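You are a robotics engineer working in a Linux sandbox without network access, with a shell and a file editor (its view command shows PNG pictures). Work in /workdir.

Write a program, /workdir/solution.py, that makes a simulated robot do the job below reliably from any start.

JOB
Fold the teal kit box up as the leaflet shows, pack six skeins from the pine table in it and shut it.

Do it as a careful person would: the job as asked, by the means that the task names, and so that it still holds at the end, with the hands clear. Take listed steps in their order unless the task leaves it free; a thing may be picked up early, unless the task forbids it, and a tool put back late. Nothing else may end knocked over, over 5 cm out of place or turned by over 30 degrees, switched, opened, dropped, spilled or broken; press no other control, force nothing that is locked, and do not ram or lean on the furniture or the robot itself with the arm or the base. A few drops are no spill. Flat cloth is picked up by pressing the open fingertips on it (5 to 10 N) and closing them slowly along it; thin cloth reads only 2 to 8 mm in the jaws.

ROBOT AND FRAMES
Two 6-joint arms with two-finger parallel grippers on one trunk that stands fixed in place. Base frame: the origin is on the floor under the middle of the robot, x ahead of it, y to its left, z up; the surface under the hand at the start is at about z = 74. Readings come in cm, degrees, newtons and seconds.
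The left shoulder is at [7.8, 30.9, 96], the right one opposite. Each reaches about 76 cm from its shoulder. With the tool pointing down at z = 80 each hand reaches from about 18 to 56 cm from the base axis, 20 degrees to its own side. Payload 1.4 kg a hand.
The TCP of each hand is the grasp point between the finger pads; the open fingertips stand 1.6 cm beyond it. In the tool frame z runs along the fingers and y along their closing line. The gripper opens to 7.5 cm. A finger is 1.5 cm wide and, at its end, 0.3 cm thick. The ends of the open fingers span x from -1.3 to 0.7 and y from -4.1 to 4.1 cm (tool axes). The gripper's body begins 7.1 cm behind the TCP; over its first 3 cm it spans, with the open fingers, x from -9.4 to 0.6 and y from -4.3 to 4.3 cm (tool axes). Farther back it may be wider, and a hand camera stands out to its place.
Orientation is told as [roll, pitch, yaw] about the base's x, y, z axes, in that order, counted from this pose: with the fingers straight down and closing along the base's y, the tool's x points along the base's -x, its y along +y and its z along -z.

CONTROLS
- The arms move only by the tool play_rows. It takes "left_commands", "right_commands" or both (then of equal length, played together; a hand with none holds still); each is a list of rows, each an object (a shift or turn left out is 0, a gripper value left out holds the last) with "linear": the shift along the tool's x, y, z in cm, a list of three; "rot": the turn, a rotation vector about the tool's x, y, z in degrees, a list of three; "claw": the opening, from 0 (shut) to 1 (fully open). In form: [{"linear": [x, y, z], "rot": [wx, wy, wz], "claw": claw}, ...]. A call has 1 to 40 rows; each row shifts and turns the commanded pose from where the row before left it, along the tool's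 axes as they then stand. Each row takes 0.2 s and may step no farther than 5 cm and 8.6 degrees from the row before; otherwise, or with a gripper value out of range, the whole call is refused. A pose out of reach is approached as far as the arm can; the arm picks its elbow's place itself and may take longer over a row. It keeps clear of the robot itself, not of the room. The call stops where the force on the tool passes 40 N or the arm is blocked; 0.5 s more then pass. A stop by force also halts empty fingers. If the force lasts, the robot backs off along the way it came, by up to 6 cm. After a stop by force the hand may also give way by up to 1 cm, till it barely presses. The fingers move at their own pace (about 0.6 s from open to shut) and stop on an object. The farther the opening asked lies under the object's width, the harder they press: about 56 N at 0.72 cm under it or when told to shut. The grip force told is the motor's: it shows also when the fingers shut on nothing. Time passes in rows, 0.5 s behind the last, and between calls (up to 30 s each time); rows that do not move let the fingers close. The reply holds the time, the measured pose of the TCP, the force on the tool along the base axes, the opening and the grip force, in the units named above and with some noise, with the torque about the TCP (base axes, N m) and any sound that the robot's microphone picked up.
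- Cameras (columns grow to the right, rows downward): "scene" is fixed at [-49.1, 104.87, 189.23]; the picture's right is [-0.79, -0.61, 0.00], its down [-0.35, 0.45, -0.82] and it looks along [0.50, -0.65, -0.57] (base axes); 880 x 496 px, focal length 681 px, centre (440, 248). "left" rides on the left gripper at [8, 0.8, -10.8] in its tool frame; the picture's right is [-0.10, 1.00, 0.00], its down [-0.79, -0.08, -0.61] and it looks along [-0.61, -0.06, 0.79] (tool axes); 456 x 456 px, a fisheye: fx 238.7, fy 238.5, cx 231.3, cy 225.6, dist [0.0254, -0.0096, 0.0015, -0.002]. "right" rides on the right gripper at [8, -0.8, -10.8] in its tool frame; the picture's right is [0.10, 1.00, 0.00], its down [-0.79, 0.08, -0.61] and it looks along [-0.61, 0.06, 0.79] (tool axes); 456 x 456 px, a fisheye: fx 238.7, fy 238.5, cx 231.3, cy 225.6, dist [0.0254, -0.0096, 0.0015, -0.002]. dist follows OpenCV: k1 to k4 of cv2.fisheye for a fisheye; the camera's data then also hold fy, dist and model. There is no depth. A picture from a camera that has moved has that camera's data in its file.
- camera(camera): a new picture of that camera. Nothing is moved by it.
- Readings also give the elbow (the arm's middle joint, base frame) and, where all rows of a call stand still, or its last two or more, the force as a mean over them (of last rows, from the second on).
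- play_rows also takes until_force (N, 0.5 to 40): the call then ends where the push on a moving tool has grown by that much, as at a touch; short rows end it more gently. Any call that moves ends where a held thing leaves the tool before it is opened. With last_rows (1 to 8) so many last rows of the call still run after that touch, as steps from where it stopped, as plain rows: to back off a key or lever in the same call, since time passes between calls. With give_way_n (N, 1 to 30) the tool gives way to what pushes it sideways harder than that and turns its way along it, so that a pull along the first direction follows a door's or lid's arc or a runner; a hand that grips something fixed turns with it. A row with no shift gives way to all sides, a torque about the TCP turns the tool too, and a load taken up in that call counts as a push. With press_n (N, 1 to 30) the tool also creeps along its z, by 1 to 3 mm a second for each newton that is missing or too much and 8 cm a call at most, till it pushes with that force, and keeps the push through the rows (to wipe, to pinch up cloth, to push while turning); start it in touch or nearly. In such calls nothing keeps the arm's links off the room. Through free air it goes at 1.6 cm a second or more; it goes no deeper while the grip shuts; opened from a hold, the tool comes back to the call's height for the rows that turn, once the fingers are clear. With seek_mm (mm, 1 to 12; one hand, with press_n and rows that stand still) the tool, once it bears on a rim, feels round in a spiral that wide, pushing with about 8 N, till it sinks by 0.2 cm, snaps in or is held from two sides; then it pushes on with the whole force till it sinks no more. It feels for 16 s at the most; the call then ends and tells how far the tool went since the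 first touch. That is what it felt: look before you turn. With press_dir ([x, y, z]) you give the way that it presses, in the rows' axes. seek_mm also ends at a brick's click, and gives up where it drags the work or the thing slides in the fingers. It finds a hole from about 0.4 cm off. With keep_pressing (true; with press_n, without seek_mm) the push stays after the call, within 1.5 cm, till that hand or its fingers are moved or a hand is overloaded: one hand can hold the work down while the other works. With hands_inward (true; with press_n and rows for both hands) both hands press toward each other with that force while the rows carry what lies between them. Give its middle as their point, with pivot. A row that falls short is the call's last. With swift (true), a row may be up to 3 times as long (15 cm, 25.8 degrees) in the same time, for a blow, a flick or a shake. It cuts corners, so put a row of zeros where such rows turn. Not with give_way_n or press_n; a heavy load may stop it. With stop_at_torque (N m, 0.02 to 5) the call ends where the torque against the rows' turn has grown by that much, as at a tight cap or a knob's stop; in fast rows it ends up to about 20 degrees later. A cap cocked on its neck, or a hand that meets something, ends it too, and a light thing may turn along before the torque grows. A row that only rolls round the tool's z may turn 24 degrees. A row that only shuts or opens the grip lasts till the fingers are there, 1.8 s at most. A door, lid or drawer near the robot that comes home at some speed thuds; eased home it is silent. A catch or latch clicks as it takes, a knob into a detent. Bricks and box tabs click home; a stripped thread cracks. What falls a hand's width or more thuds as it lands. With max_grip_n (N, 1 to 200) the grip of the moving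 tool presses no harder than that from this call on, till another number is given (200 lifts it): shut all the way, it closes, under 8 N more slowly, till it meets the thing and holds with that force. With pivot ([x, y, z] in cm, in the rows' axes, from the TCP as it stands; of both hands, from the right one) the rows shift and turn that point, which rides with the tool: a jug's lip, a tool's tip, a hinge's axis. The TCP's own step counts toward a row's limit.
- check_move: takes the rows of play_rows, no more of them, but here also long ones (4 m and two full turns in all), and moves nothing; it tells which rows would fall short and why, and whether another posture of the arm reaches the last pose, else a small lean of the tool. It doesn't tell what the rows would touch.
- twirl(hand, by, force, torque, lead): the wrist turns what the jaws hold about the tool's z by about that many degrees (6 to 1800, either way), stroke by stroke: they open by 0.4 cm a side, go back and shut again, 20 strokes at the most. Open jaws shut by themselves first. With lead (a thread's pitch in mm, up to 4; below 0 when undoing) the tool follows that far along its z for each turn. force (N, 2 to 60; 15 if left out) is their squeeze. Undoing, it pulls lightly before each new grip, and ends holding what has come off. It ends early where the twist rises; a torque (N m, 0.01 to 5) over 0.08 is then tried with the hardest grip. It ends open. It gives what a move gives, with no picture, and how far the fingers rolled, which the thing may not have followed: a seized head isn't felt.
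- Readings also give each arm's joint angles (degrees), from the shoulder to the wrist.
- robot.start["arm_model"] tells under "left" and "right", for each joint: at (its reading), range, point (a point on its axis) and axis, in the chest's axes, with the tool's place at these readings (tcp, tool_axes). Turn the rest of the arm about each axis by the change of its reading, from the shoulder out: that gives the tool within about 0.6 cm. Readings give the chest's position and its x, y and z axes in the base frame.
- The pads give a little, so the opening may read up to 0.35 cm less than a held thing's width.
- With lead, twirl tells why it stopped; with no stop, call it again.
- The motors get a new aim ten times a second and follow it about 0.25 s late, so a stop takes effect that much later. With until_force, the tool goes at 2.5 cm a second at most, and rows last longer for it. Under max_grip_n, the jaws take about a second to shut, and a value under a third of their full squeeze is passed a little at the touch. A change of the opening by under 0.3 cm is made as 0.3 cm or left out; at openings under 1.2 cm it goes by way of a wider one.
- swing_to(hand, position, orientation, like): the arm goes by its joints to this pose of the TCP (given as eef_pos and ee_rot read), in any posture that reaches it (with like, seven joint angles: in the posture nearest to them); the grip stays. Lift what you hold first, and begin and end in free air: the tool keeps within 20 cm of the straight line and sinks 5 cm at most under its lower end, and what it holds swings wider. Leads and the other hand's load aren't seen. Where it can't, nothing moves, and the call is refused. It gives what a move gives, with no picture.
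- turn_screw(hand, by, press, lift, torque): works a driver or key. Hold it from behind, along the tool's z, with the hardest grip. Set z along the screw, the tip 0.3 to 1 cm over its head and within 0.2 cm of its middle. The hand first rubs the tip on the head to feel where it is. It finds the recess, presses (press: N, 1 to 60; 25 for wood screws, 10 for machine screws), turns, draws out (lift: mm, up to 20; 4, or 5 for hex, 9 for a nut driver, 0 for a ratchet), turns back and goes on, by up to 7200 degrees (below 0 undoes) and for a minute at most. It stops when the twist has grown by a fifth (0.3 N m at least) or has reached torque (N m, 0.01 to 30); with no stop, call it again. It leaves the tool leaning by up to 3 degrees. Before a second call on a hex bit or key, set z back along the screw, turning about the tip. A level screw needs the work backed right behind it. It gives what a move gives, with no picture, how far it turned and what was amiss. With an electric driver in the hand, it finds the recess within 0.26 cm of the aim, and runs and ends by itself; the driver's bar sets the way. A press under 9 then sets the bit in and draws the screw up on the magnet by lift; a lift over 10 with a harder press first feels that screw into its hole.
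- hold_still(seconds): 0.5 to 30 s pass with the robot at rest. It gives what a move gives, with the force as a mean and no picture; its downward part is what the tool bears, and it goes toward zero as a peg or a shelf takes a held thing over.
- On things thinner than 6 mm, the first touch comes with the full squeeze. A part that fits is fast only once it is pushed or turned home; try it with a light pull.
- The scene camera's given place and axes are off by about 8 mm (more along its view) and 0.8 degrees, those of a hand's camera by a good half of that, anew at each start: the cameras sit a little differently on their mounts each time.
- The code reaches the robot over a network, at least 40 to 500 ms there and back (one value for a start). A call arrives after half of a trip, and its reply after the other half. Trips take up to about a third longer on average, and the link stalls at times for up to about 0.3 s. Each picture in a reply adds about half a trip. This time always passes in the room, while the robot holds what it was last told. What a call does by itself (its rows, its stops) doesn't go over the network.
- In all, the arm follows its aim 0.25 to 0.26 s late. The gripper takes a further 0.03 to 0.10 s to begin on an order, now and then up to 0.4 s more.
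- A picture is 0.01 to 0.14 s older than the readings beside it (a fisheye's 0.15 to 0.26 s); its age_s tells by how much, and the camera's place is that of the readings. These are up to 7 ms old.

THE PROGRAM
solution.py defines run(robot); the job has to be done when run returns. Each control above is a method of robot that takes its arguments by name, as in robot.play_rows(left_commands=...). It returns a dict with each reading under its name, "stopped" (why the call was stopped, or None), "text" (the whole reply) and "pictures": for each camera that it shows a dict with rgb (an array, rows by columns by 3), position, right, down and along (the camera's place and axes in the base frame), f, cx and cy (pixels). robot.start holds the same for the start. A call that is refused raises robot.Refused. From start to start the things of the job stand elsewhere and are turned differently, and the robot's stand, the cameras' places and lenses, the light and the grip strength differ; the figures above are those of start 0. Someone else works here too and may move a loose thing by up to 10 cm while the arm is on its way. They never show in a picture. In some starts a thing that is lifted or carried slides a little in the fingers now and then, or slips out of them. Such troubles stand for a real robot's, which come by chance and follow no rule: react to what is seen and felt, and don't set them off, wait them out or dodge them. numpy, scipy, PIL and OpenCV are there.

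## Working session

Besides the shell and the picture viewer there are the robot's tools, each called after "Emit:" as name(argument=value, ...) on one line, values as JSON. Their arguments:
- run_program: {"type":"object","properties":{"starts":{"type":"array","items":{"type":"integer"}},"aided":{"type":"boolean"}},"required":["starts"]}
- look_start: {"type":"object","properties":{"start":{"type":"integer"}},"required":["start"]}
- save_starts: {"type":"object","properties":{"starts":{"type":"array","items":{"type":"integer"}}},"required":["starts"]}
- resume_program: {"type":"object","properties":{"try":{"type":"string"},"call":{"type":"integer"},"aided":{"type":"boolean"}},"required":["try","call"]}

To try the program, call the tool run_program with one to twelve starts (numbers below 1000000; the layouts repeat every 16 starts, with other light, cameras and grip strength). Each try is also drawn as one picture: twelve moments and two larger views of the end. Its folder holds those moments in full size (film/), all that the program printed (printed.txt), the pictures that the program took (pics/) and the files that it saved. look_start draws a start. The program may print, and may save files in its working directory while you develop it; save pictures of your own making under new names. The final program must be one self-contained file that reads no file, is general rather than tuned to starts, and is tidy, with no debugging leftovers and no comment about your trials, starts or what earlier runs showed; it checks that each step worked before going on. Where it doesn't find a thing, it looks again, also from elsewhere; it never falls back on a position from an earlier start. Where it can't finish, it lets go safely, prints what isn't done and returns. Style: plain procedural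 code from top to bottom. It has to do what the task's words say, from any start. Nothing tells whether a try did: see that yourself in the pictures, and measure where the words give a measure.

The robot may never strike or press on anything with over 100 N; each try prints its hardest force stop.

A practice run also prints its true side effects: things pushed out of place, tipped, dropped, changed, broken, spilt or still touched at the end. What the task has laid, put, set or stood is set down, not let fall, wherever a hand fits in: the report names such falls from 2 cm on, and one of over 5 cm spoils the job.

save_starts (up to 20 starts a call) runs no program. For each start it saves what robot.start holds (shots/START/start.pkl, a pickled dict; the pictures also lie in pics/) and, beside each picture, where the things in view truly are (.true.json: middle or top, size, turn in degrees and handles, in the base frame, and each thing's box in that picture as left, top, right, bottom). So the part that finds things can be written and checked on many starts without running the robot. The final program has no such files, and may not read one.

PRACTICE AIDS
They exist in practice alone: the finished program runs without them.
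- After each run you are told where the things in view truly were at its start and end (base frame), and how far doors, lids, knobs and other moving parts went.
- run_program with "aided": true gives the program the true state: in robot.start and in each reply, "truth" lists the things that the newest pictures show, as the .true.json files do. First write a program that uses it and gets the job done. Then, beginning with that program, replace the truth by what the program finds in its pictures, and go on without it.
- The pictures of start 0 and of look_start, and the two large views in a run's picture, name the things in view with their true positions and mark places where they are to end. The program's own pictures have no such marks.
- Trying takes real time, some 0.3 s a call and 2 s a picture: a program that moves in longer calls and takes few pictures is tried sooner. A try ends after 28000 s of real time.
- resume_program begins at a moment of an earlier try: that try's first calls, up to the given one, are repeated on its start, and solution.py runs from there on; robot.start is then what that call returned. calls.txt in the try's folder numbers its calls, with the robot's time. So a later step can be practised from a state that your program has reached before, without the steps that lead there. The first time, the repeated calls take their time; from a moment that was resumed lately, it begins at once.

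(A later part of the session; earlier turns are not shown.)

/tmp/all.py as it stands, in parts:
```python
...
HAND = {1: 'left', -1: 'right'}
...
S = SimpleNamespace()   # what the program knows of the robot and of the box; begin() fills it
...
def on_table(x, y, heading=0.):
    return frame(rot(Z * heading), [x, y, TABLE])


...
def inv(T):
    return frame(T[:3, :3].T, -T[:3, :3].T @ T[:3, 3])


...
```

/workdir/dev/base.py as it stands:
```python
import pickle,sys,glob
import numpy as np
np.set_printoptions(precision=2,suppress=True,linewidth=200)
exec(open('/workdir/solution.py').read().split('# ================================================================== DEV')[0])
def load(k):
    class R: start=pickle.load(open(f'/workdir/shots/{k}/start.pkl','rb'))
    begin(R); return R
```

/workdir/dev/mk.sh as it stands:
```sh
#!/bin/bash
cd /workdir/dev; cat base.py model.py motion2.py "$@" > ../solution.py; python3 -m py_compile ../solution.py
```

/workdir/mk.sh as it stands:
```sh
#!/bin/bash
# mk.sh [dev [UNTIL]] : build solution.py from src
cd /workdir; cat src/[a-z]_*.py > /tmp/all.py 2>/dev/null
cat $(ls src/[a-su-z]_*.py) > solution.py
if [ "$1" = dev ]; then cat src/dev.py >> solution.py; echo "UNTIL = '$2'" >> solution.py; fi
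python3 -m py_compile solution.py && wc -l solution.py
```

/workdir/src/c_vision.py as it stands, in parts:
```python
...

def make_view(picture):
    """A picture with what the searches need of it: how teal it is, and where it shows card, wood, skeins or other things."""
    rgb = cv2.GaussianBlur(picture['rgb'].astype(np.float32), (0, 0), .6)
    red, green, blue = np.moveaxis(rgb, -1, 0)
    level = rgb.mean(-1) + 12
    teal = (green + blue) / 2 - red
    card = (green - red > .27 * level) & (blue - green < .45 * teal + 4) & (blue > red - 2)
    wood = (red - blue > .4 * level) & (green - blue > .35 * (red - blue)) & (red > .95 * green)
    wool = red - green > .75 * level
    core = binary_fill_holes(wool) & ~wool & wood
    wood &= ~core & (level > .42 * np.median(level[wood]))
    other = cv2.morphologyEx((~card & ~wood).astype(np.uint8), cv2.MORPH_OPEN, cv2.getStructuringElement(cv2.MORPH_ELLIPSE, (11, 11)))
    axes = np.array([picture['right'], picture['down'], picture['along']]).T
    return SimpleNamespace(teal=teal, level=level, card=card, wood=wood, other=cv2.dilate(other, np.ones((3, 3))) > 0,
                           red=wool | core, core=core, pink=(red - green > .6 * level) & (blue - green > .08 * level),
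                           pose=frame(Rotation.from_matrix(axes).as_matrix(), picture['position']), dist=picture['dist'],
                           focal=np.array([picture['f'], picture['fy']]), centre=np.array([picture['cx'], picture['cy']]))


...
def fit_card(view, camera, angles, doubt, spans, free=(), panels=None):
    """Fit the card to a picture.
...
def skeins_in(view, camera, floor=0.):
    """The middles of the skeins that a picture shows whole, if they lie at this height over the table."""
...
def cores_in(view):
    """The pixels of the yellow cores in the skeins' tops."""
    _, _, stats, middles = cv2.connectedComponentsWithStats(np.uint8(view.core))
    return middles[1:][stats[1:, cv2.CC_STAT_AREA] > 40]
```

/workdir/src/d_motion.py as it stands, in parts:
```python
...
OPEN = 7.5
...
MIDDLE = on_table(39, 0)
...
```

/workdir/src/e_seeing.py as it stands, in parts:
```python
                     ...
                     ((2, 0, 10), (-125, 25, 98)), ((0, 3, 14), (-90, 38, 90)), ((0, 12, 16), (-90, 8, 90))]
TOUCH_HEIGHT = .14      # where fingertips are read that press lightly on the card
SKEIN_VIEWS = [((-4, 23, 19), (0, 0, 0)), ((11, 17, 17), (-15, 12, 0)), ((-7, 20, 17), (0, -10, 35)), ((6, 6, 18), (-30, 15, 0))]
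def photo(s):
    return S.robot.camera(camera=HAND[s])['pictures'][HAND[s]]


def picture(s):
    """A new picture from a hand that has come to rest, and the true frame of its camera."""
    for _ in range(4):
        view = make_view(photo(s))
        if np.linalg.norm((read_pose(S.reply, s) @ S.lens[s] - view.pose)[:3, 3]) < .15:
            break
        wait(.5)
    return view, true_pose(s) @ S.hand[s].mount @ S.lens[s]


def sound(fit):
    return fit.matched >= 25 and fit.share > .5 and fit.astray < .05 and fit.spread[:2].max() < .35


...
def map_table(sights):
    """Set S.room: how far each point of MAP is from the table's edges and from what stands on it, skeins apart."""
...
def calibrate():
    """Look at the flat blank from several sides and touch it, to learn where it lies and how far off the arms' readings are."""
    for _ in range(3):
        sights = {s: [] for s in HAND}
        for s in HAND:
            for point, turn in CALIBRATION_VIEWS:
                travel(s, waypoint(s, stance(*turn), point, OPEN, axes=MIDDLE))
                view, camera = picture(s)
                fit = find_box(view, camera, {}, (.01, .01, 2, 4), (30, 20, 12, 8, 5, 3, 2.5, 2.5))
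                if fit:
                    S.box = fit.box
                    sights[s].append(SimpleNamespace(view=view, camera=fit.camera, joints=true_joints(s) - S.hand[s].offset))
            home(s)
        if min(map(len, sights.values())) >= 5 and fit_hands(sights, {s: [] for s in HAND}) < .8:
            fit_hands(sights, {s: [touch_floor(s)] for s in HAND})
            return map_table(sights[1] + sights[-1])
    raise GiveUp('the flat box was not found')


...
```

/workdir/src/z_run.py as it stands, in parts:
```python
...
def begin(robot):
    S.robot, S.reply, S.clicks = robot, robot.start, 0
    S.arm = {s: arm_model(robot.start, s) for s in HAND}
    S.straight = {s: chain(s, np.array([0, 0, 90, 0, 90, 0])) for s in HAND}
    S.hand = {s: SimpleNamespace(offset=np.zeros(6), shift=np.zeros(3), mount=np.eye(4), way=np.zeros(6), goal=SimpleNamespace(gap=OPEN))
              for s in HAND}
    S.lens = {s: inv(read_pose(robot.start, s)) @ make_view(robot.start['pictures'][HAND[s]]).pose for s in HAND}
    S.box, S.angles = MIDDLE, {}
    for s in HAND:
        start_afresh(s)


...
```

```bash
cd /workdir && python3 - <<'E'
import re
p='src/c_vision.py'; t=open(p).read()
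t=t.replace('''def make_view(picture):
    """A picture with what the searches need of it: how teal it is, and where it shows card, wood, skeins or other things."""
    rgb = cv2.GaussianBlur(picture['rgb'].astype(np.float32), (0, 0), .6)
''','''def make_view(picture, gain=1):
    """A picture with what the searches need of it: how teal it is, and where it shows card, wood, skeins or other things."""
    rgb = cv2.GaussianBlur(np.float32(picture['rgb'] * gain), (0, 0), .6)
''')
t=t.replace("return SimpleNamespace(teal=teal, level=level, card=card,","return SimpleNamespace(rgb=rgb, teal=teal, card=card,")
open(p,'w').write(t)
p='src/e_seeing.py'; t=open(p).read()
t=t.replace("view = make_view(photo(s))","view = make_view(photo(s), S.hand[s].gain)")
t=t.replace('''def sound(fit):''','''def balance(s):
    """Undo the colour cast of a hand's camera, by the hue that it gives the card."""
    view = picture(s)[0]
    if view.card.mean() > .03:
        colour = np.median(view.rgb[view.card], 0)
        S.hand[s].gain *= CARD_HUE * colour[1] / colour


def sound(fit):''')
t=t.replace('''axes=MIDDLE))
                view, camera = picture(s)
                fit = find_box''','''axes=MIDDLE))
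                if not sights[s]:
                    balance(s)
                view, camera = picture(s)
                fit = find_box''')
t=t.replace("TOUCH_HEIGHT = .14 ","CARD_HUE = np.array([.46, 1, 1.01])      # the card's red, green and blue in white light\nTOUCH_HEIGHT = .14 ")
open(p,'w').write(t)
p='src/z_run.py'; t=open(p).read()
t=t.replace('''    S.hand = {s: SimpleNamespace(offset=np.zeros(6), shift=np.zeros(3), mount=np.eye(4), way=np.zeros(6), goal=SimpleNamespace(gap=OPEN))
              for s in HAND}''','''    S.hand = {s: SimpleNamespace(offset=np.zeros(6), shift=np.zeros(3), mount=np.eye(4), gain=np.ones(3), way=np.zeros(6),
                                 goal=SimpleNamespace(gap=OPEN)) for s in HAND}''')
open(p,'w').write(t)
E
grep -n "\.level" src/[a-su-z]_*.py; ./mk.sh dev; cat > tmp/cast3.py <<'E'
exec(open('/workdir/dev/base.py').read())
import os
from multiprocessing import Pool
def one(run):
    shots=pickle.load(open(run+'/shots.pkl','rb')); gain={}
    for s,i in ((1,0),(-1,7)):
        v=make_view(shots[i]['pic']); c=np.median(v.rgb[v.card],0); gain[s]=CARD_HUE*c[1]/c
    res=[]; sk=[]; diffs=[]
    for k,d in enumerate(shots):
        if not d['tbox']: continue
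        box=on_table(*d['tbox'][:2],d['tbox'][3]); row=[]; srow=[]
        for g in (1,gain[d['s']]):
            v=make_view(d['pic'],g)
            if 'after' in d or k<14:
                f=fit_card(v,inv(box)@d['camera'],d['ang'],(.01,.01,2,4) if k<14 else (1.5,4,.1,.2),(30,20,12,8,5,3,2.5,2.5) if k<14 else (9,6,4,2.5))
                row+= [sound(f),f.matched,f.share,f.astray]
            else:
                srow+=[len(skeins_in(v,d['camera'])),len(cores_in(v))]
        if row: res.append(row)
        if srow:
            sk.append(srow)
            if srow[:2]!=srow[2:]: diffs.append((k,d['at'][:12],srow))
    r=np.array(res,float).mean(0)
    return f"{os.path.basename(run)} {len(res)} {r[:4]} {r[4:]} {np.sum(sk,0) if sk else ''} {diffs}"
with Pool(8) as p:
    for l in p.imap(one,sorted(glob.glob('/workdir/runs/08[23]_*'))): print(l,flush=True)
E
nproc; time OMP_NUM_THREADS=1 python3 tmp/cast3.py
```

```text
1892 solution.py
2
082_start18 64 [  0.98 149.25   0.82   0.  ] [  1.   149.33   0.82   0.  ] [174 151 174 151] [(15, 'find_skeins:', [6, 3, 6, 4]), (97, 'take_skein:9', [3, 4, 3, 3])]
082_start19 62 [  1.   152.44   0.82   0.  ] [  1.   154.02   0.82   0.  ] [177 154 177 155] [(95, 'take_skein:9', [3, 2, 3, 3])]
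082_start20 64 [  1.   141.31   0.84   0.  ] [  1.   142.03   0.84   0.  ] [219 181 220 184] [(18, 'find_skeins:', [1, 0, 1, 1]), (70, 'packed_skein', [6, 5, 6, 6]), (73, 'find_skeins:', [2, 1, 3, 1]), (94, 'packed_skein', [6, 5, 6, 6])]
082_start21 62 [  1.   154.03   0.83   0.  ] [  1.   154.52   0.83   0.  ] [159 151 159 150] [(15, 'find_skeins:', [6, 4, 6, 3])]
082_start22 64 [  1.   145.69   0.8    0.  ] [  1.   146.58   0.8    0.  ] [313 285 318 295] [(14, 'find_skeins:', [1, 2, 2, 2]), (17, 'find_skeins:', [3, 2, 3, 3]), (27, 'find_skeins:', [4, 1, 4, 2]), (28, 'find_skeins:', [3, 2, 3, 3]), (83, 'find_skeins:', [2, 3, 3, 3]), (89, 'find_skeins:', [4, 1, 4, 2]), (90, 'find_skeins:', [3, 2, 3, 3]), (101, 'find_skeins:', [4, 2, 4, 3]), (102, 'find_skeins:', [4, 3, 4, 4]), (108, 'find_skeins:', [4, 4, 5, 4]), (111, 'find_skeins:', [4, 5, 5, 5]), (113, 'find_skeins:', [4, 3, 4, 4]), (120, 'find_skeins:', [4, 5, 5, 5]), (125, 'find_skeins:', [5, 4, 5, 5]), (126, 'find_skeins:', [5, 4, 5, 5])]
082_start23 62 [  1.   149.11   0.82   0.  ] [  1.   149.74   0.82   0.  ] [164 156 165 159] [(81, 'take_skein:9', [3, 3, 3, 4]), (83, 'packed_skein', [5, 5, 6, 5]), (93, 'take_skein:9', [3, 2, 3, 4])]
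082_start24 62 [  1.   153.66   0.84   0.  ] [  1.   153.5    0.84   0.  ] [166 148 166 148] [(61, 'packed_skein', [4, 4, 4, 3]), (77, 'take_skein:9', [3, 3, 3, 4])]
082_start25 62 [  1.   143.55   0.83   0.  ] [  1.   133.35   0.85   0.  ] [196 172 194 171] [(84, 'find_skeins:', [5, 4, 4, 4]), (97, 'find_skeins:', [5, 5, 4, 5]), (98, 'take_skein:9', [3, 3, 3, 2])]
082_start26 63 [  1.   151.67   0.84   0.  ] [  1.   150.06   0.84   0.  ] [194 179 194 179] []
082_start27 63 [  1.   149.68   0.84   0.  ] [  1.   149.84   0.84   0.  ] [172 166 172 161] [(14, 'find_skeins:', [5, 4, 5, 3]), (69, 'find_skeins:', [3, 4, 3, 3]), (75, 'find_skeins:', [4, 3, 4, 4]), (81, 'find_skeins:', [4, 6, 4, 4]), (87, 'find_skeins:', [4, 5, 4, 4]), (99, 'find_skeins:', [5, 6, 5, 5])]
082_start29 62 [  1.   153.77   0.83   0.  ] [  1.   153.55   0.83   0.  ] [171 156 171 159] [(82, 'take_skein:9', [3, 2, 3, 3]), (94, 'take_skein:9', [3, 2, 3, 4])]
082_start30 62 [  1.   129.89   0.81   0.  ] [  1.   148.19   0.82   0.  ] [167 157 167 157] []
083_start13 62 [  1.   151.4    0.83   0.  ] [  1.   141.37   0.84   0.  ] [168 157 168 157] []
083_start17 62 [  1.   143.94   0.82   0.  ] [  1.   120.9    0.82   0.  ] [184 166 184 165] [(97, 'take_skein:9', [3, 4, 3, 3])]
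083_start28 62 [  1.   156.89   0.83   0.  ] [  1.   156.55   0.83   0.  ] [187 166 187 165] [(103, 'take_skein:9', [4, 6, 4, 5])]
083_start31 64 [  1.   148.98   0.8    0.  ] [  1.   147.31   0.79   0.  ] [170 155 172 159] [(18, 'find_skeins:', [4, 3, 5, 3]), (62, 'packed_skein', [6, 6, 6, 5]), (63, 'find_skeins:', [4, 3, 5, 3]), (73, 'packed_skein', [6, 4, 6, 6]), (83, 'take_skein:9', [2, 1, 2, 2]), (95, 'take_skein:9', [3, 2, 3, 4])]
083_start32 64 [  1.   140.92   0.82   0.  ] [  1.   140.2    0.82   0.  ] [182 169 183 168] [(14, 'find_skeins:', [4, 2, 5, 2]), (66, 'packed_skein', [6, 5, 6, 4]), (72, 'packed_skein', [6, 5, 6, 4]), (88, 'take_skein:9', [4, 4, 4, 5])]
083_start35 65 [  1.   134.09   0.81   0.  ] [  1.   152.65   0.82   0.  ] [174 152 174 155] [(19, 'find_skeins:', [5, 3, 5, 4]), (84, 'find_skeins:', [5, 5, 5, 6]), (92, 'take_skein:9', [3, 1, 3, 2])]
083_start36 62 [  1.   135.71   0.8    0.  ] [  1.   135.79   0.8    0.  ] [215 182 214 178] [(17, 'find_skeins:', [4, 4, 4, 3]), (79, 'packed_skein', [6, 5, 6, 4]), (98, 'take_skein:9', [5, 5, 5, 4]), (103, 'find_skeins:', [5, 5, 4, 5]), (110, 'take_skein:9', [5, 6, 5, 5])]
083_start38 62 [  1.   140.06   0.78   0.  ] [  1.   139.87   0.78   0.  ] [197 177 201 180] [(65, 'packed_skein', [5, 3, 6, 3]), (66, 'packed_skein', [6, 5, 6, 6]), (68, 'find_skeins:', [3, 2, 4, 2]), (74, 'packed_skein', [6, 5, 6, 6]), (91, 'take_skein:9', [3, 3, 3, 4]), (101, 'find_skeins:', [5, 6, 6, 6]), (107, 'take_skein:9', [2, 3, 3, 3])]
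083_start41 71 [ 1.   94.31  0.79  0.  ] [  1.   143.72   0.8    0.  ] [256 192 267 206] [(17, 'calibrate:73', [3, 1, 3, 2]), (18, 'calibrate:73', [2, 0, 2, 1]), (19, 'calibrate:73', [4, 0, 4, 1]), (20, 'calibrate:73', [4, 1, 4, 2]), (27, 'calibrate:73', [6, 3, 6, 4]), (31, 'find_skeins:', [4, 2, 5, 2]), (32, 'take_skein:9', [5, 2, 6, 2]), (85, 'packed_skein', [5, 3, 5, 4]), (86, 'packed_skein', [6, 4, 6, 6]), (94, 'packed_skein', [6, 5, 6, 6]), (111, 'take_skein:9', [1, 1, 1, 2]), (113, 'packed_skein', [6, 5, 6, 6]), (115, 'find_skeins:', [2, 4, 4, 4]), (116, 'find_skeins:', [4, 5, 5, 5]), (117, 'take_skein:9', [1, 1, 2, 1]), (119, 'packed_skein', [6, 4, 6, 6]), (121, 'find_skeins:', [2, 4, 4, 4]), (122, 'find_skeins:', [5, 6, 6, 6]), (127, 'find_skeins:', [4, 5, 5, 5]), (128, 'find_skeins:', [5, 6, 6, 6]), (129, 'take_skein:9', [2, 1, 2, 2])]
083_start44 63 [  1.   129.6    0.83   0.  ] [  1.   158.9    0.84   0.  ] [193 164 195 176] [(18, 'take_skein:9', [2, 1, 2, 2]), (65, 'packed_skein', [5, 3, 5, 4]), (66, 'packed_skein', [6, 5, 6, 6]), (70, 'find_skeins:', [2, 1, 2, 2]), (73, 'packed_skein', [5, 3, 5, 4]), (74, 'packed_skein', [6, 5, 6, 6]), (83, 'find_skeins:', [3, 4, 4, 4]), (89, 'take_skein:9', [4, 3, 4, 4]), (91, 'packed_skein', [5, 4, 5, 5]), (95, 'take_skein:9', [3, 3, 3, 4]), (97, 'packed_skein', [5, 4, 5, 5]), (99, 'find_skeins:', [3, 4, 4, 4]), (107, 'take_skein:9', [3, 2, 3, 4])]
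083_start47 14 [ 0.71 83.43  0.79  0.  ] [  1.   143.43   0.92   0.  ] [85 22 86 40] [(14, 'calibrate:73', [2, 0, 2, 2]), (17, 'calibrate:73', [3, 1, 3, 3]), (18, 'calibrate:73', [2, 0, 2, 1]), (19, 'calibrate:73', [4, 0, 4, 2]), (20, 'calibrate:73', [5, 2, 5, 3]), (27, 'calibrate:73', [6, 3, 6, 4]), (28, 'calibrate:73', [2, 0, 2, 2]), (31, 'calibrate:73', [3, 1, 3, 3]), (32, 'calibrate:73', [2, 0, 2, 1]), (33, 'calibrate:73', [3, 0, 4, 2]), (34, 'calibrate:73', [5, 2, 5, 3]), (37, 'calibrate:73', [3, 1, 3, 2])]
083_start48 63 [  1.   139.86   0.81   0.  ] [  1.   139.03   0.8    0.  ] [179 167 181 163] [(67, 'packed_skein', [6, 6, 6, 4]), (73, 'packed_skein', [6, 4, 6, 3]), (91, 'packed_skein', [6, 6, 6, 5]), (93, 'find_skeins:', [3, 4, 4, 4]), (99, 'find_skeins:', [4, 5, 5, 5])]
real	2m13.873s
user	4m14.689s
sys	0m7.277s
```

```bash
cd /workdir && cat src/j_pack.py && cat > tmp/mask.py <<'E'
exec(open('/workdir/dev/base.py').read())
ims=[]
for run,idx in eval(sys.argv[1]):
    shots=pickle.load(open('/workdir/runs/'+run+'/shots.pkl','rb')); gain={}
    for s,i in ((1,0),(-1,7)):
        v=make_view(shots[i]['pic']); c=np.median(v.rgb[v.card],0); gain[s]=CARD_HUE*c[1]/c
    d=shots[idx]; v=make_view(d['pic'],gain[d['s']])
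    m=np.zeros((456,456,3),np.uint8); m[v.card]=(0,160,160); m[v.wood]=(200,160,90); m[v.red]=(255,0,0); m[v.core]=(255,255,0); m[~v.other&~v.card&~v.wood&~v.red]=(90,90,90)
    ims.append(np.vstack([np.uint8(np.clip(v.rgb,0,255)),m]))
cv2.imwrite('/workdir/tmp/v.png',np.hstack(ims)[...,::-1])
E
python3 tmp/mask.py "[('083_start17',1),('083_start17',9),('083_start48',73),('083_start32',72)]"
```

```text
# ------------------------------------------------------------------ packing

SLOTS = np.array([(x, y, CARD) for x in (2.8, -2.3) for y in (5.7, -5.7, 0)])


def free_spot(slot, others):
    """The best spot near a slot for a skein and the fingers beside it, and how far it is clear of the other skeins."""
    spots = np.array([slot + (x, y, 0) for x in np.linspace(-.8, .8, 9) for y in np.linspace(-1, 1, 11) if abs(slot[1] + y) < 5.8])
    clear = np.full(len(spots), .3)
    for p in others:
        for side, least in ((0, 2 * SKEIN_RADIUS), (2.6, 2.6), (-2.6, 2.6)):
            clear = np.minimum(clear, np.linalg.norm((spots + side * Y - p)[:, :2], axis=1) - least)
    best = np.argmax(clear - .2 * np.linalg.norm(spots - slot, axis=1))
    return spots[best], clear[best]


def next_move(inside):
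    """Which skein in the box has to be laid anew, or None if one is to be fetched, and the spot where it goes; None if all lie well."""
    slots = linear_sum_assignment(np.linalg.norm(np.reshape(inside, (-1, 1, 3)) - SLOTS, axis=2) ** 2)[1]
    if any(p[2] > 1.2 for p in inside):
        k = np.argmax([p[2] for p in inside])
    elif len(inside) >= 6:
        return None
    else:
        spot, clear = free_spot(SLOTS[min(set(range(6)) - set(slots))], inside)
        if clear > -.15:
            return None, spot
        k = np.argmax([np.linalg.norm(p - SLOTS[slot]) * (np.linalg.norm(p - spot) < 6) for p, slot in zip(inside, slots)])
    return k, free_spot(SLOTS[slots[k]], inside[:k] + inside[k + 1:])[0]


def lay_in(s, spot, lean):
    """Carry the held skein over the side wall and set it down on the box's floor, leaning as nearly as may be as it was taken."""
    def at(x, y, height):
        return waypoint(s, stance(0, lean), [x + .35, y, CARD + 1.3 + height])

    x, y = spot[0], s * spot[1]
    lean = np.clip(lean, 12 if x > 0 else 0, min(22, 2.5 * (S.box[0, 3] + x - 27)))
    if fingertip(s)[1] > 15.5:
        go(s, at(x, 15.5, 5.3), carrying=True)
    else:
        rise(s, 6.9)
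    go(s, at(x, y, 5.3), carrying=True)
    go(s, at(x, y, 3), speed=8, carrying=True)
    settle(s)
    go(s, at(x, y, -.1), speed=5, carrying=True)
    release_skein(s, opening(s) + 1)


def pack():
    S.place, s = place_at(34.5), 1
    for _ in range(16):
        try:
            pull_box(S.place)
            inside = packed_skeins(s)
            plan = next_move(inside)
            if plan is None:
                return
            k, spot = plan
            if k is None:
                S.skeins = find_skeins(6 - len(inside))
                if not S.skeins:
                    raise GiveUp(f'only {len(inside)} skeins were found')
                place = max(S.skeins, key=lambda p: p[0] + 40 * ((p[1] - S.box[1, 3]) * spot[1] > 0))
                s = 1 if place[1] > S.box[1, 3] else -1
                lean = take_skein(s, place)
            else:
                s = 1 if inside[k][1] > 0 else -1
                lean = grasp_skein(s, apply(S.box, inside[k]), apply(S.box, np.delete(inside, k, 0)))
            lay_in(s, spot, lean)
            rise(s, 14)
        except Mishap:
            back_off()
    raise GiveUp('six skeins could not be laid in the box')
```

View /workdir/tmp/v.png

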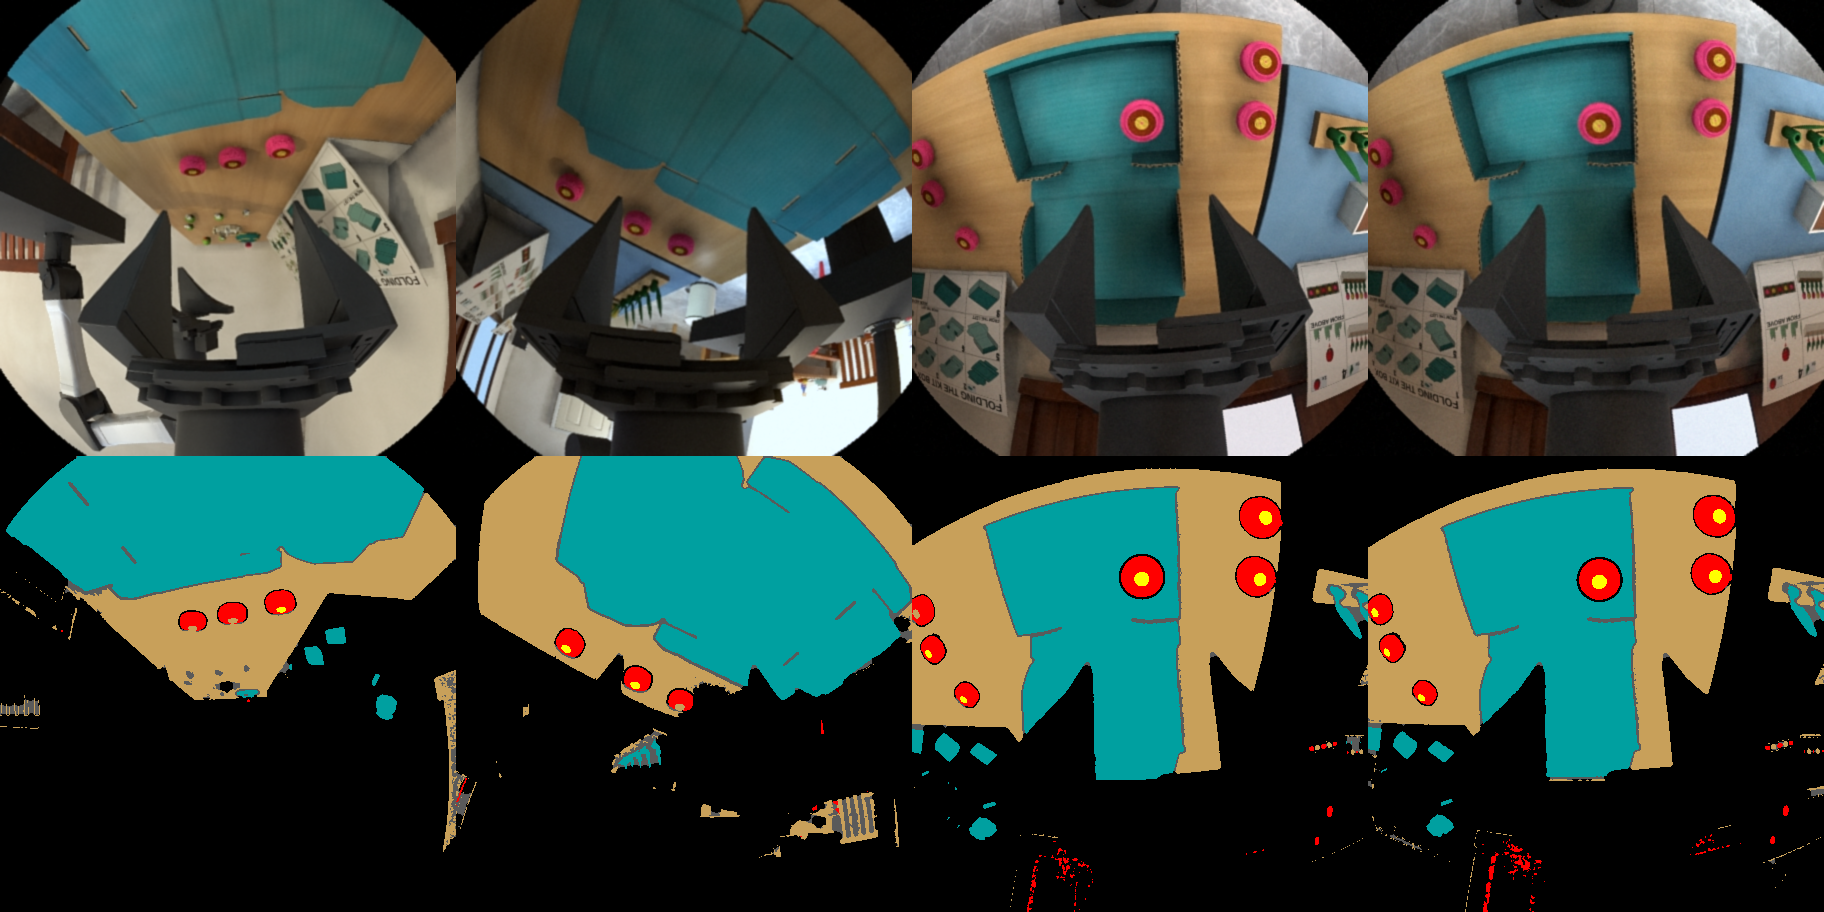

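```bash
cd /workdir && cat > tmp/cast4.py <<'E'
exec(open('/workdir/dev/base.py').read())
for run in ('083_start17','082_start25','083_start13'):
    shots=pickle.load(open('/workdir/runs/'+run+'/shots.pkl','rb')); gain={}
    for s,i in ((1,0),(-1,7)):
        v=make_view(shots[i]['pic']); c=np.median(v.rgb[v.card],0); gain[s]=CARD_HUE*c[1]/c
    out=[]
    for k,d in enumerate(shots):
        if 'after' not in d and k>13: continue
        box=on_table(*d['tbox'][:2],d['tbox'][3]); row=[]
        for g in (1,gain[d['s']]):
            v=make_view(d['pic'],g)
            f=fit_card(v,inv(box)@d['camera'],d['ang'],(.01,.01,2,4) if k<14 else (1.5,4,.1,.2),(30,20,12,8,5,3,2.5,2.5) if k<14 else (9,6,4,2.5))
            row.append(int(f.matched))
        out.append((round(row[1]/row[0],2),k,*row))
    print(run,gain,sorted(out)[:6])
E
python3 tmp/cast4.py
```

```text
083_start17 {1: array([0.96, 1.  , 1.02]), -1: array([0.93, 1.  , 1.06])} [(0.59, 61, 163, 96), (0.66, 45, 195, 129), (0.66, 80, 173, 115), (0.66, 92, 170, 112), (0.67, 74, 172, 115), (0.68, 47, 176, 120)]
082_start25 {1: array([0.96, 1.  , 1.06]), -1: array([0.95, 1.  , 1.04])} [(0.81, 48, 176, 143), (0.82, 50, 163, 133), (0.83, 64, 187, 155), (0.83, 65, 187, 156), (0.84, 73, 194, 162), (0.85, 11, 165, 140)]
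083_start13 {1: array([1.01, 1.  , 1.05]), -1: array([0.97, 1.  , 1.07])} [(0.73, 98, 90, 66), (0.76, 49, 94, 71), (0.8, 47, 92, 74), (0.81, 45, 110, 89), (0.81, 71, 169, 137), (0.82, 46, 173, 141)]
```

```bash
cd /workdir && python3 tmp/mask.py "[('083_start17',61),('083_start17',45),('082_start25',48),('083_start13',98)]"
```

```text
(no output)
```

View /workdir/tmp/v.png

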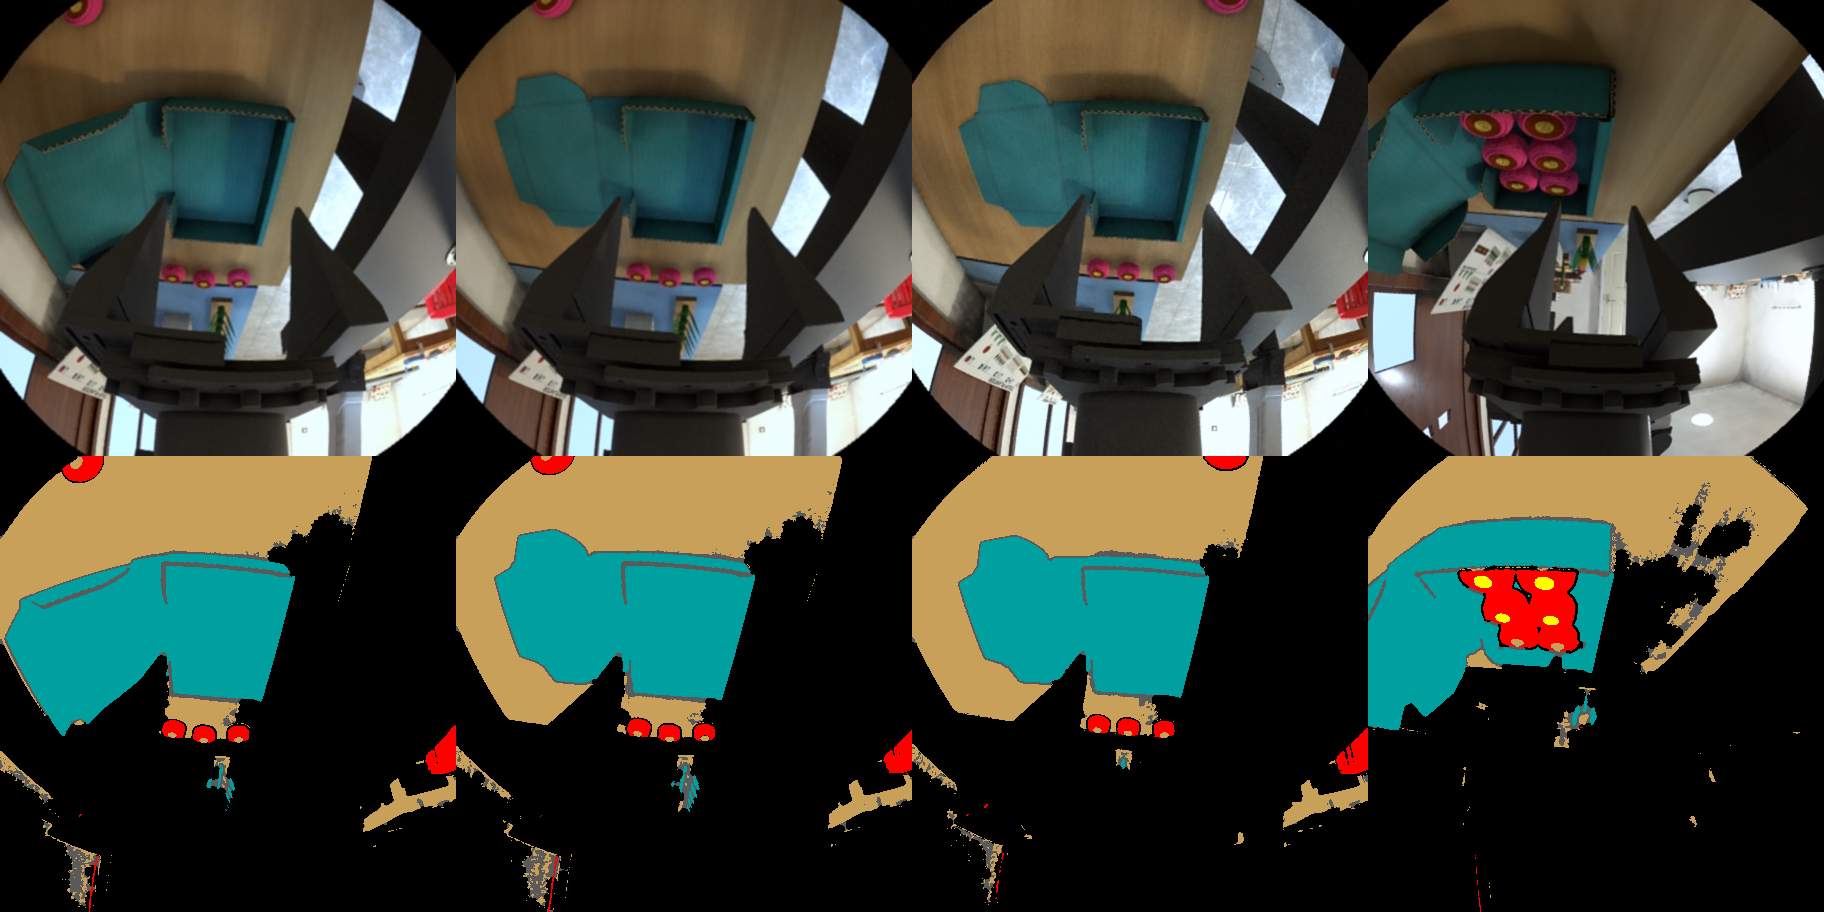

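```bash
cd /workdir && cat > tmp/cast5.py <<'E'
exec(open('/workdir/dev/base.py').read())
import os
from multiprocessing import Pool
HUES=[(.46,1,1.01),(.48,1,.98),(.49,1,.96),(.51,1,.93)]
def one(run):
    shots=pickle.load(open(run+'/shots.pkl','rb')); col={}
    for s,i in ((1,0),(-1,7)):
        v=make_view(shots[i]['pic']); c=np.median(v.rgb[v.card],0); col[s]=c/c[1]
    out=[]; maps=[]
    for hue in HUES:
        res=[]; sights=[]; sk=np.zeros(2)
        for k,d in enumerate(shots):
            if not d['tbox'] or (k>13 and k%3): continue
            box=on_table(*d['tbox'][:2],d['tbox'][3])
            v=make_view(d['pic'],np.array(hue)/col[d['s']])
            if 'after' in d or k<14:
                f=fit_card(v,inv(box)@d['camera'],d['ang'],(.01,.01,2,4) if k<14 else (1.5,4,.1,.2),(30,20,12,8,5,3,2.5,2.5) if k<14 else (6,4,2.5))
                res.append([sound(f),f.matched,f.share,f.astray])
                if k<14 and sound(f): sights.append(SimpleNamespace(view=v,camera=f.camera)); S.box=box
            else: sk+=[len(skeins_in(v,d['camera'])),len(cores_in(v))]
        map_table(sights); maps.append(np.uint8(np.clip(S.room*40+(S.room>0)*80,0,255)))
        r=np.array(res,float); out.append(f'{r[:,0].mean():.2f} {r[:,1].mean():.0f} {r[:,2].mean():.2f} {r[:,3].max():.3f} {sk[0]:.0f}/{sk[1]:.0f} {(S.room>0).sum()/16:.0f}')
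    return os.path.basename(run)[9:]+' '+' | '.join(out), maps
M=[]
with Pool(2) as p:
    for l,m in p.imap(one,sorted(glob.glob('/workdir/runs/08[23]_*'))): print(l,flush=True); M.append(m)
pickle.dump(M,open('/workdir/tmp/maps.pkl','wb'))
ims=[cv2.resize(np.dstack([m[0],m[2],m[3]]),None,fx=.6,fy=.6) for m in M]
cv2.imwrite('/workdir/tmp/v.png',np.vstack([np.hstack(ims[k:k+6]) for k in range(0,24,6)])[...,::-1])
E
time OMP_NUM_THREADS=1 python3 tmp/cast5.py
```

```text
18 1.00 140 0.85 0.010 77/65 4301 | 1.00 141 0.84 0.040 77/64 4329 | 0.97 140 0.84 0.052 77/65 4347 | 0.97 139 0.83 0.075 77/64 4373
19 1.00 151 0.84 0.019 36/30 4554 | 1.00 152 0.84 0.028 36/30 4611 | 1.00 152 0.84 0.033 36/30 5033 | 1.00 152 0.84 0.045 36/30 6585
20 1.00 136 0.85 0.022 64/54 4275 | 1.00 137 0.85 0.025 65/55 4303 | 1.00 137 0.84 0.023 65/54 4325 | 1.00 136 0.84 0.033 66/53 4369
21 1.00 148 0.86 0.020 62/58 4339 | 1.00 148 0.86 0.028 62/59 4686 | 1.00 148 0.86 0.031 62/59 5139 | 1.00 148 0.85 0.036 63/59 5892
22 1.00 145 0.85 0.015 131/120 4290 | 0.97 144 0.84 0.058 136/120 4315 | 0.97 144 0.84 0.074 138/119 4344 | 0.97 145 0.83 0.082 135/118 5120
23 1.00 147 0.86 0.013 63/63 4700 | 1.00 146 0.86 0.030 63/65 4740 | 0.96 146 0.85 0.051 63/65 4763 | 0.93 147 0.86 0.067 63/65 5740
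24 1.00 150 0.86 0.020 32/26 4202 | 1.00 150 0.85 0.020 32/26 4514 | 1.00 151 0.85 0.038 32/26 4569 | 0.97 153 0.85 0.079 32/26 5581
25 1.00 135 0.87 0.015 51/42 4435 | 1.00 146 0.86 0.020 52/42 4476 | 1.00 149 0.85 0.012 52/42 4493 | 1.00 151 0.85 0.015 52/41 4537
26 1.00 142 0.86 0.006 87/80 4607 | 1.00 143 0.86 0.018 88/80 4661 | 1.00 143 0.86 0.034 88/80 4688 | 1.00 143 0.85 0.045 88/80 4722
27 1.00 147 0.85 0.015 32/31 4874 | 1.00 148 0.85 0.012 32/30 4926 | 1.00 148 0.85 0.028 32/32 4957 | 0.97 154 0.84 0.056 32/30 6138
29 1.00 155 0.87 0.002 80/72 4401 | 1.00 154 0.86 0.002 80/72 4436 | 1.00 154 0.86 0.002 80/71 4455 | 1.00 154 0.86 0.015 80/70 4706
30 1.00 146 0.85 0.022 27/28 4382 | 1.00 148 0.85 0.029 27/28 4440 | 1.00 148 0.85 0.029 28/28 4470 | 1.00 151 0.85 0.041 27/28 6153
13 1.00 145 0.87 0.004 73/67 4338 | 1.00 153 0.86 0.004 73/67 4382 | 1.00 153 0.86 0.004 73/66 4396 | 1.00 153 0.86 0.006 73/65 4425
17 1.00 123 0.86 0.002 80/73 4327 | 1.00 136 0.86 0.004 80/73 4512 | 1.00 145 0.86 0.004 80/73 4554 | 1.00 149 0.85 0.006 80/71 4615
28 1.00 154 0.87 0.015 75/67 4222 | 1.00 154 0.87 0.017 75/67 4285 | 1.00 154 0.87 0.030 75/67 4310 | 1.00 154 0.86 0.038 75/66 4922
31 1.00 148 0.82 0.024 38/29 4943 | 1.00 148 0.81 0.026 38/29 5119 | 1.00 148 0.81 0.038 38/29 6025 | 1.00 147 0.79 0.049 39/29 6488
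32 1.00 135 0.85 0.023 75/68 4236 | 1.00 135 0.85 0.028 75/68 4675 | 1.00 136 0.85 0.031 75/68 4984 | 1.00 137 0.85 0.045 75/67 5593
35 1.00 151 0.84 0.020 36/31 4524 | 1.00 152 0.84 0.025 36/30 4571 | 1.00 152 0.84 0.025 36/30 4624 | 1.00 151 0.83 0.031 36/30 6149
36 1.00 133 0.83 0.017 55/44 4291 | 1.00 133 0.83 0.024 56/44 4320 | 1.00 133 0.83 0.026 56/45 4338 | 1.00 132 0.82 0.047 56/46 4383
38 1.00 134 0.81 0.045 73/67 4303 | 0.97 134 0.81 0.075 73/67 4342 | 0.93 134 0.80 0.083 73/67 4370 | 0.93 136 0.81 0.084 74/66 5544
41 1.00 143 0.85 0.008 87/71 5021 | 1.00 143 0.85 0.017 87/71 5207 | 1.00 143 0.85 0.019 87/74 5566 | 1.00 143 0.84 0.034 87/73 5934
44 1.00 153 0.85 0.009 51/45 4233 | 1.00 153 0.85 0.028 52/45 4267 | 1.00 152 0.85 0.038 52/45 4299 | 0.97 152 0.85 0.078 53/44 4343
47 1.00 143 0.92 0.000 28/11 4657 | 1.00 143 0.92 0.000 28/12 4707 | 1.00 143 0.92 0.000 28/13 4738 | 1.00 144 0.92 0.002 28/15 5455
48 1.00 144 0.84 0.011 36/31 4185 | 0.97 143 0.83 0.046 36/31 4244 | 0.97 143 0.83 0.072 36/31 4275 | 0.97 144 0.83 0.072 36/30 5107
real	1m59.350s
user	3m47.360s
sys	0m4.070s
```

View /workdir/tmp/v.png

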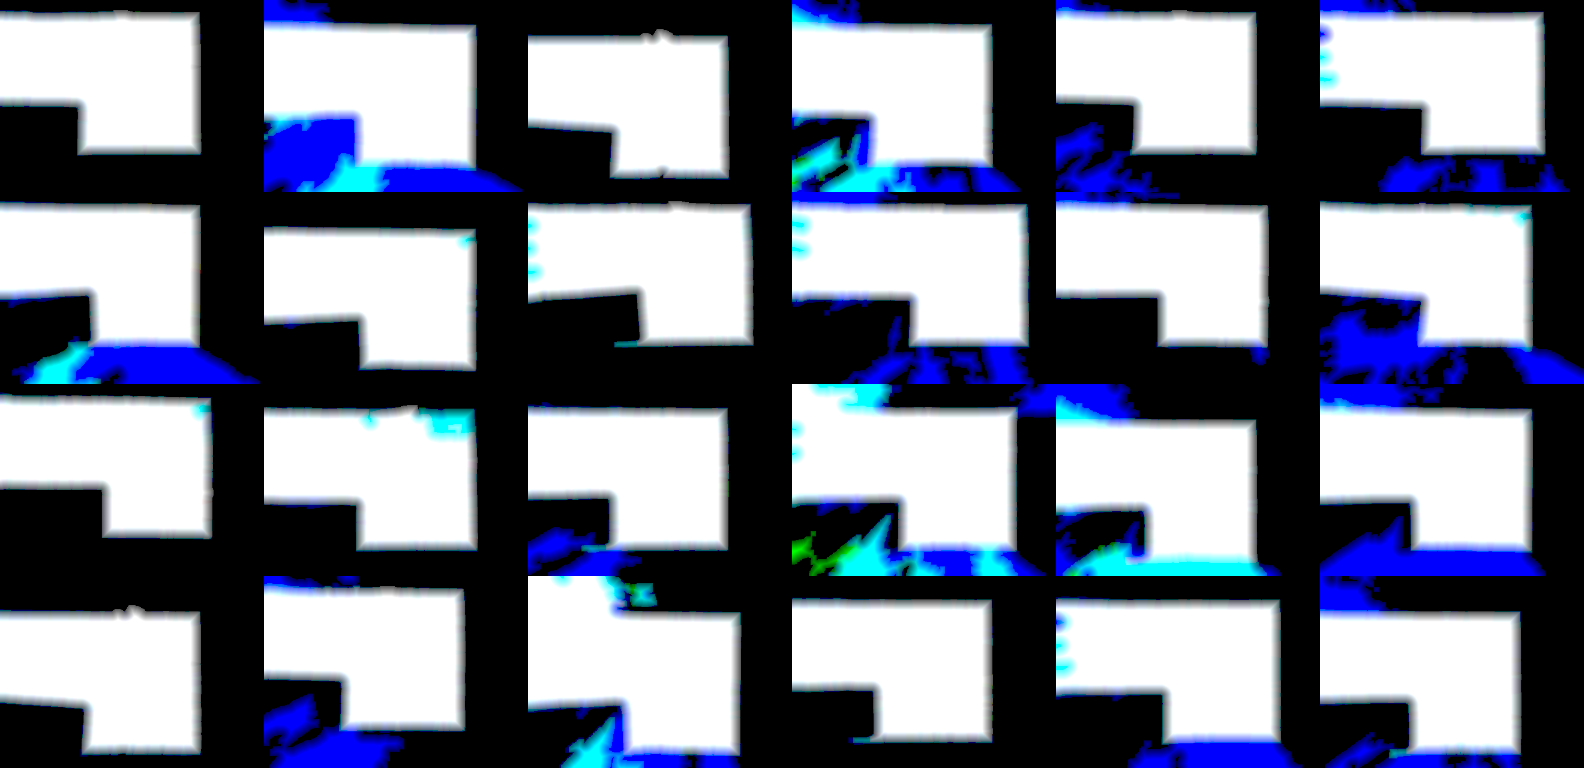

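```bash
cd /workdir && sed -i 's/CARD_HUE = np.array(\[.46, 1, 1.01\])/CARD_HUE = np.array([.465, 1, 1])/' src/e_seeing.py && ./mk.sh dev
```

```text
1892 solution.py
```

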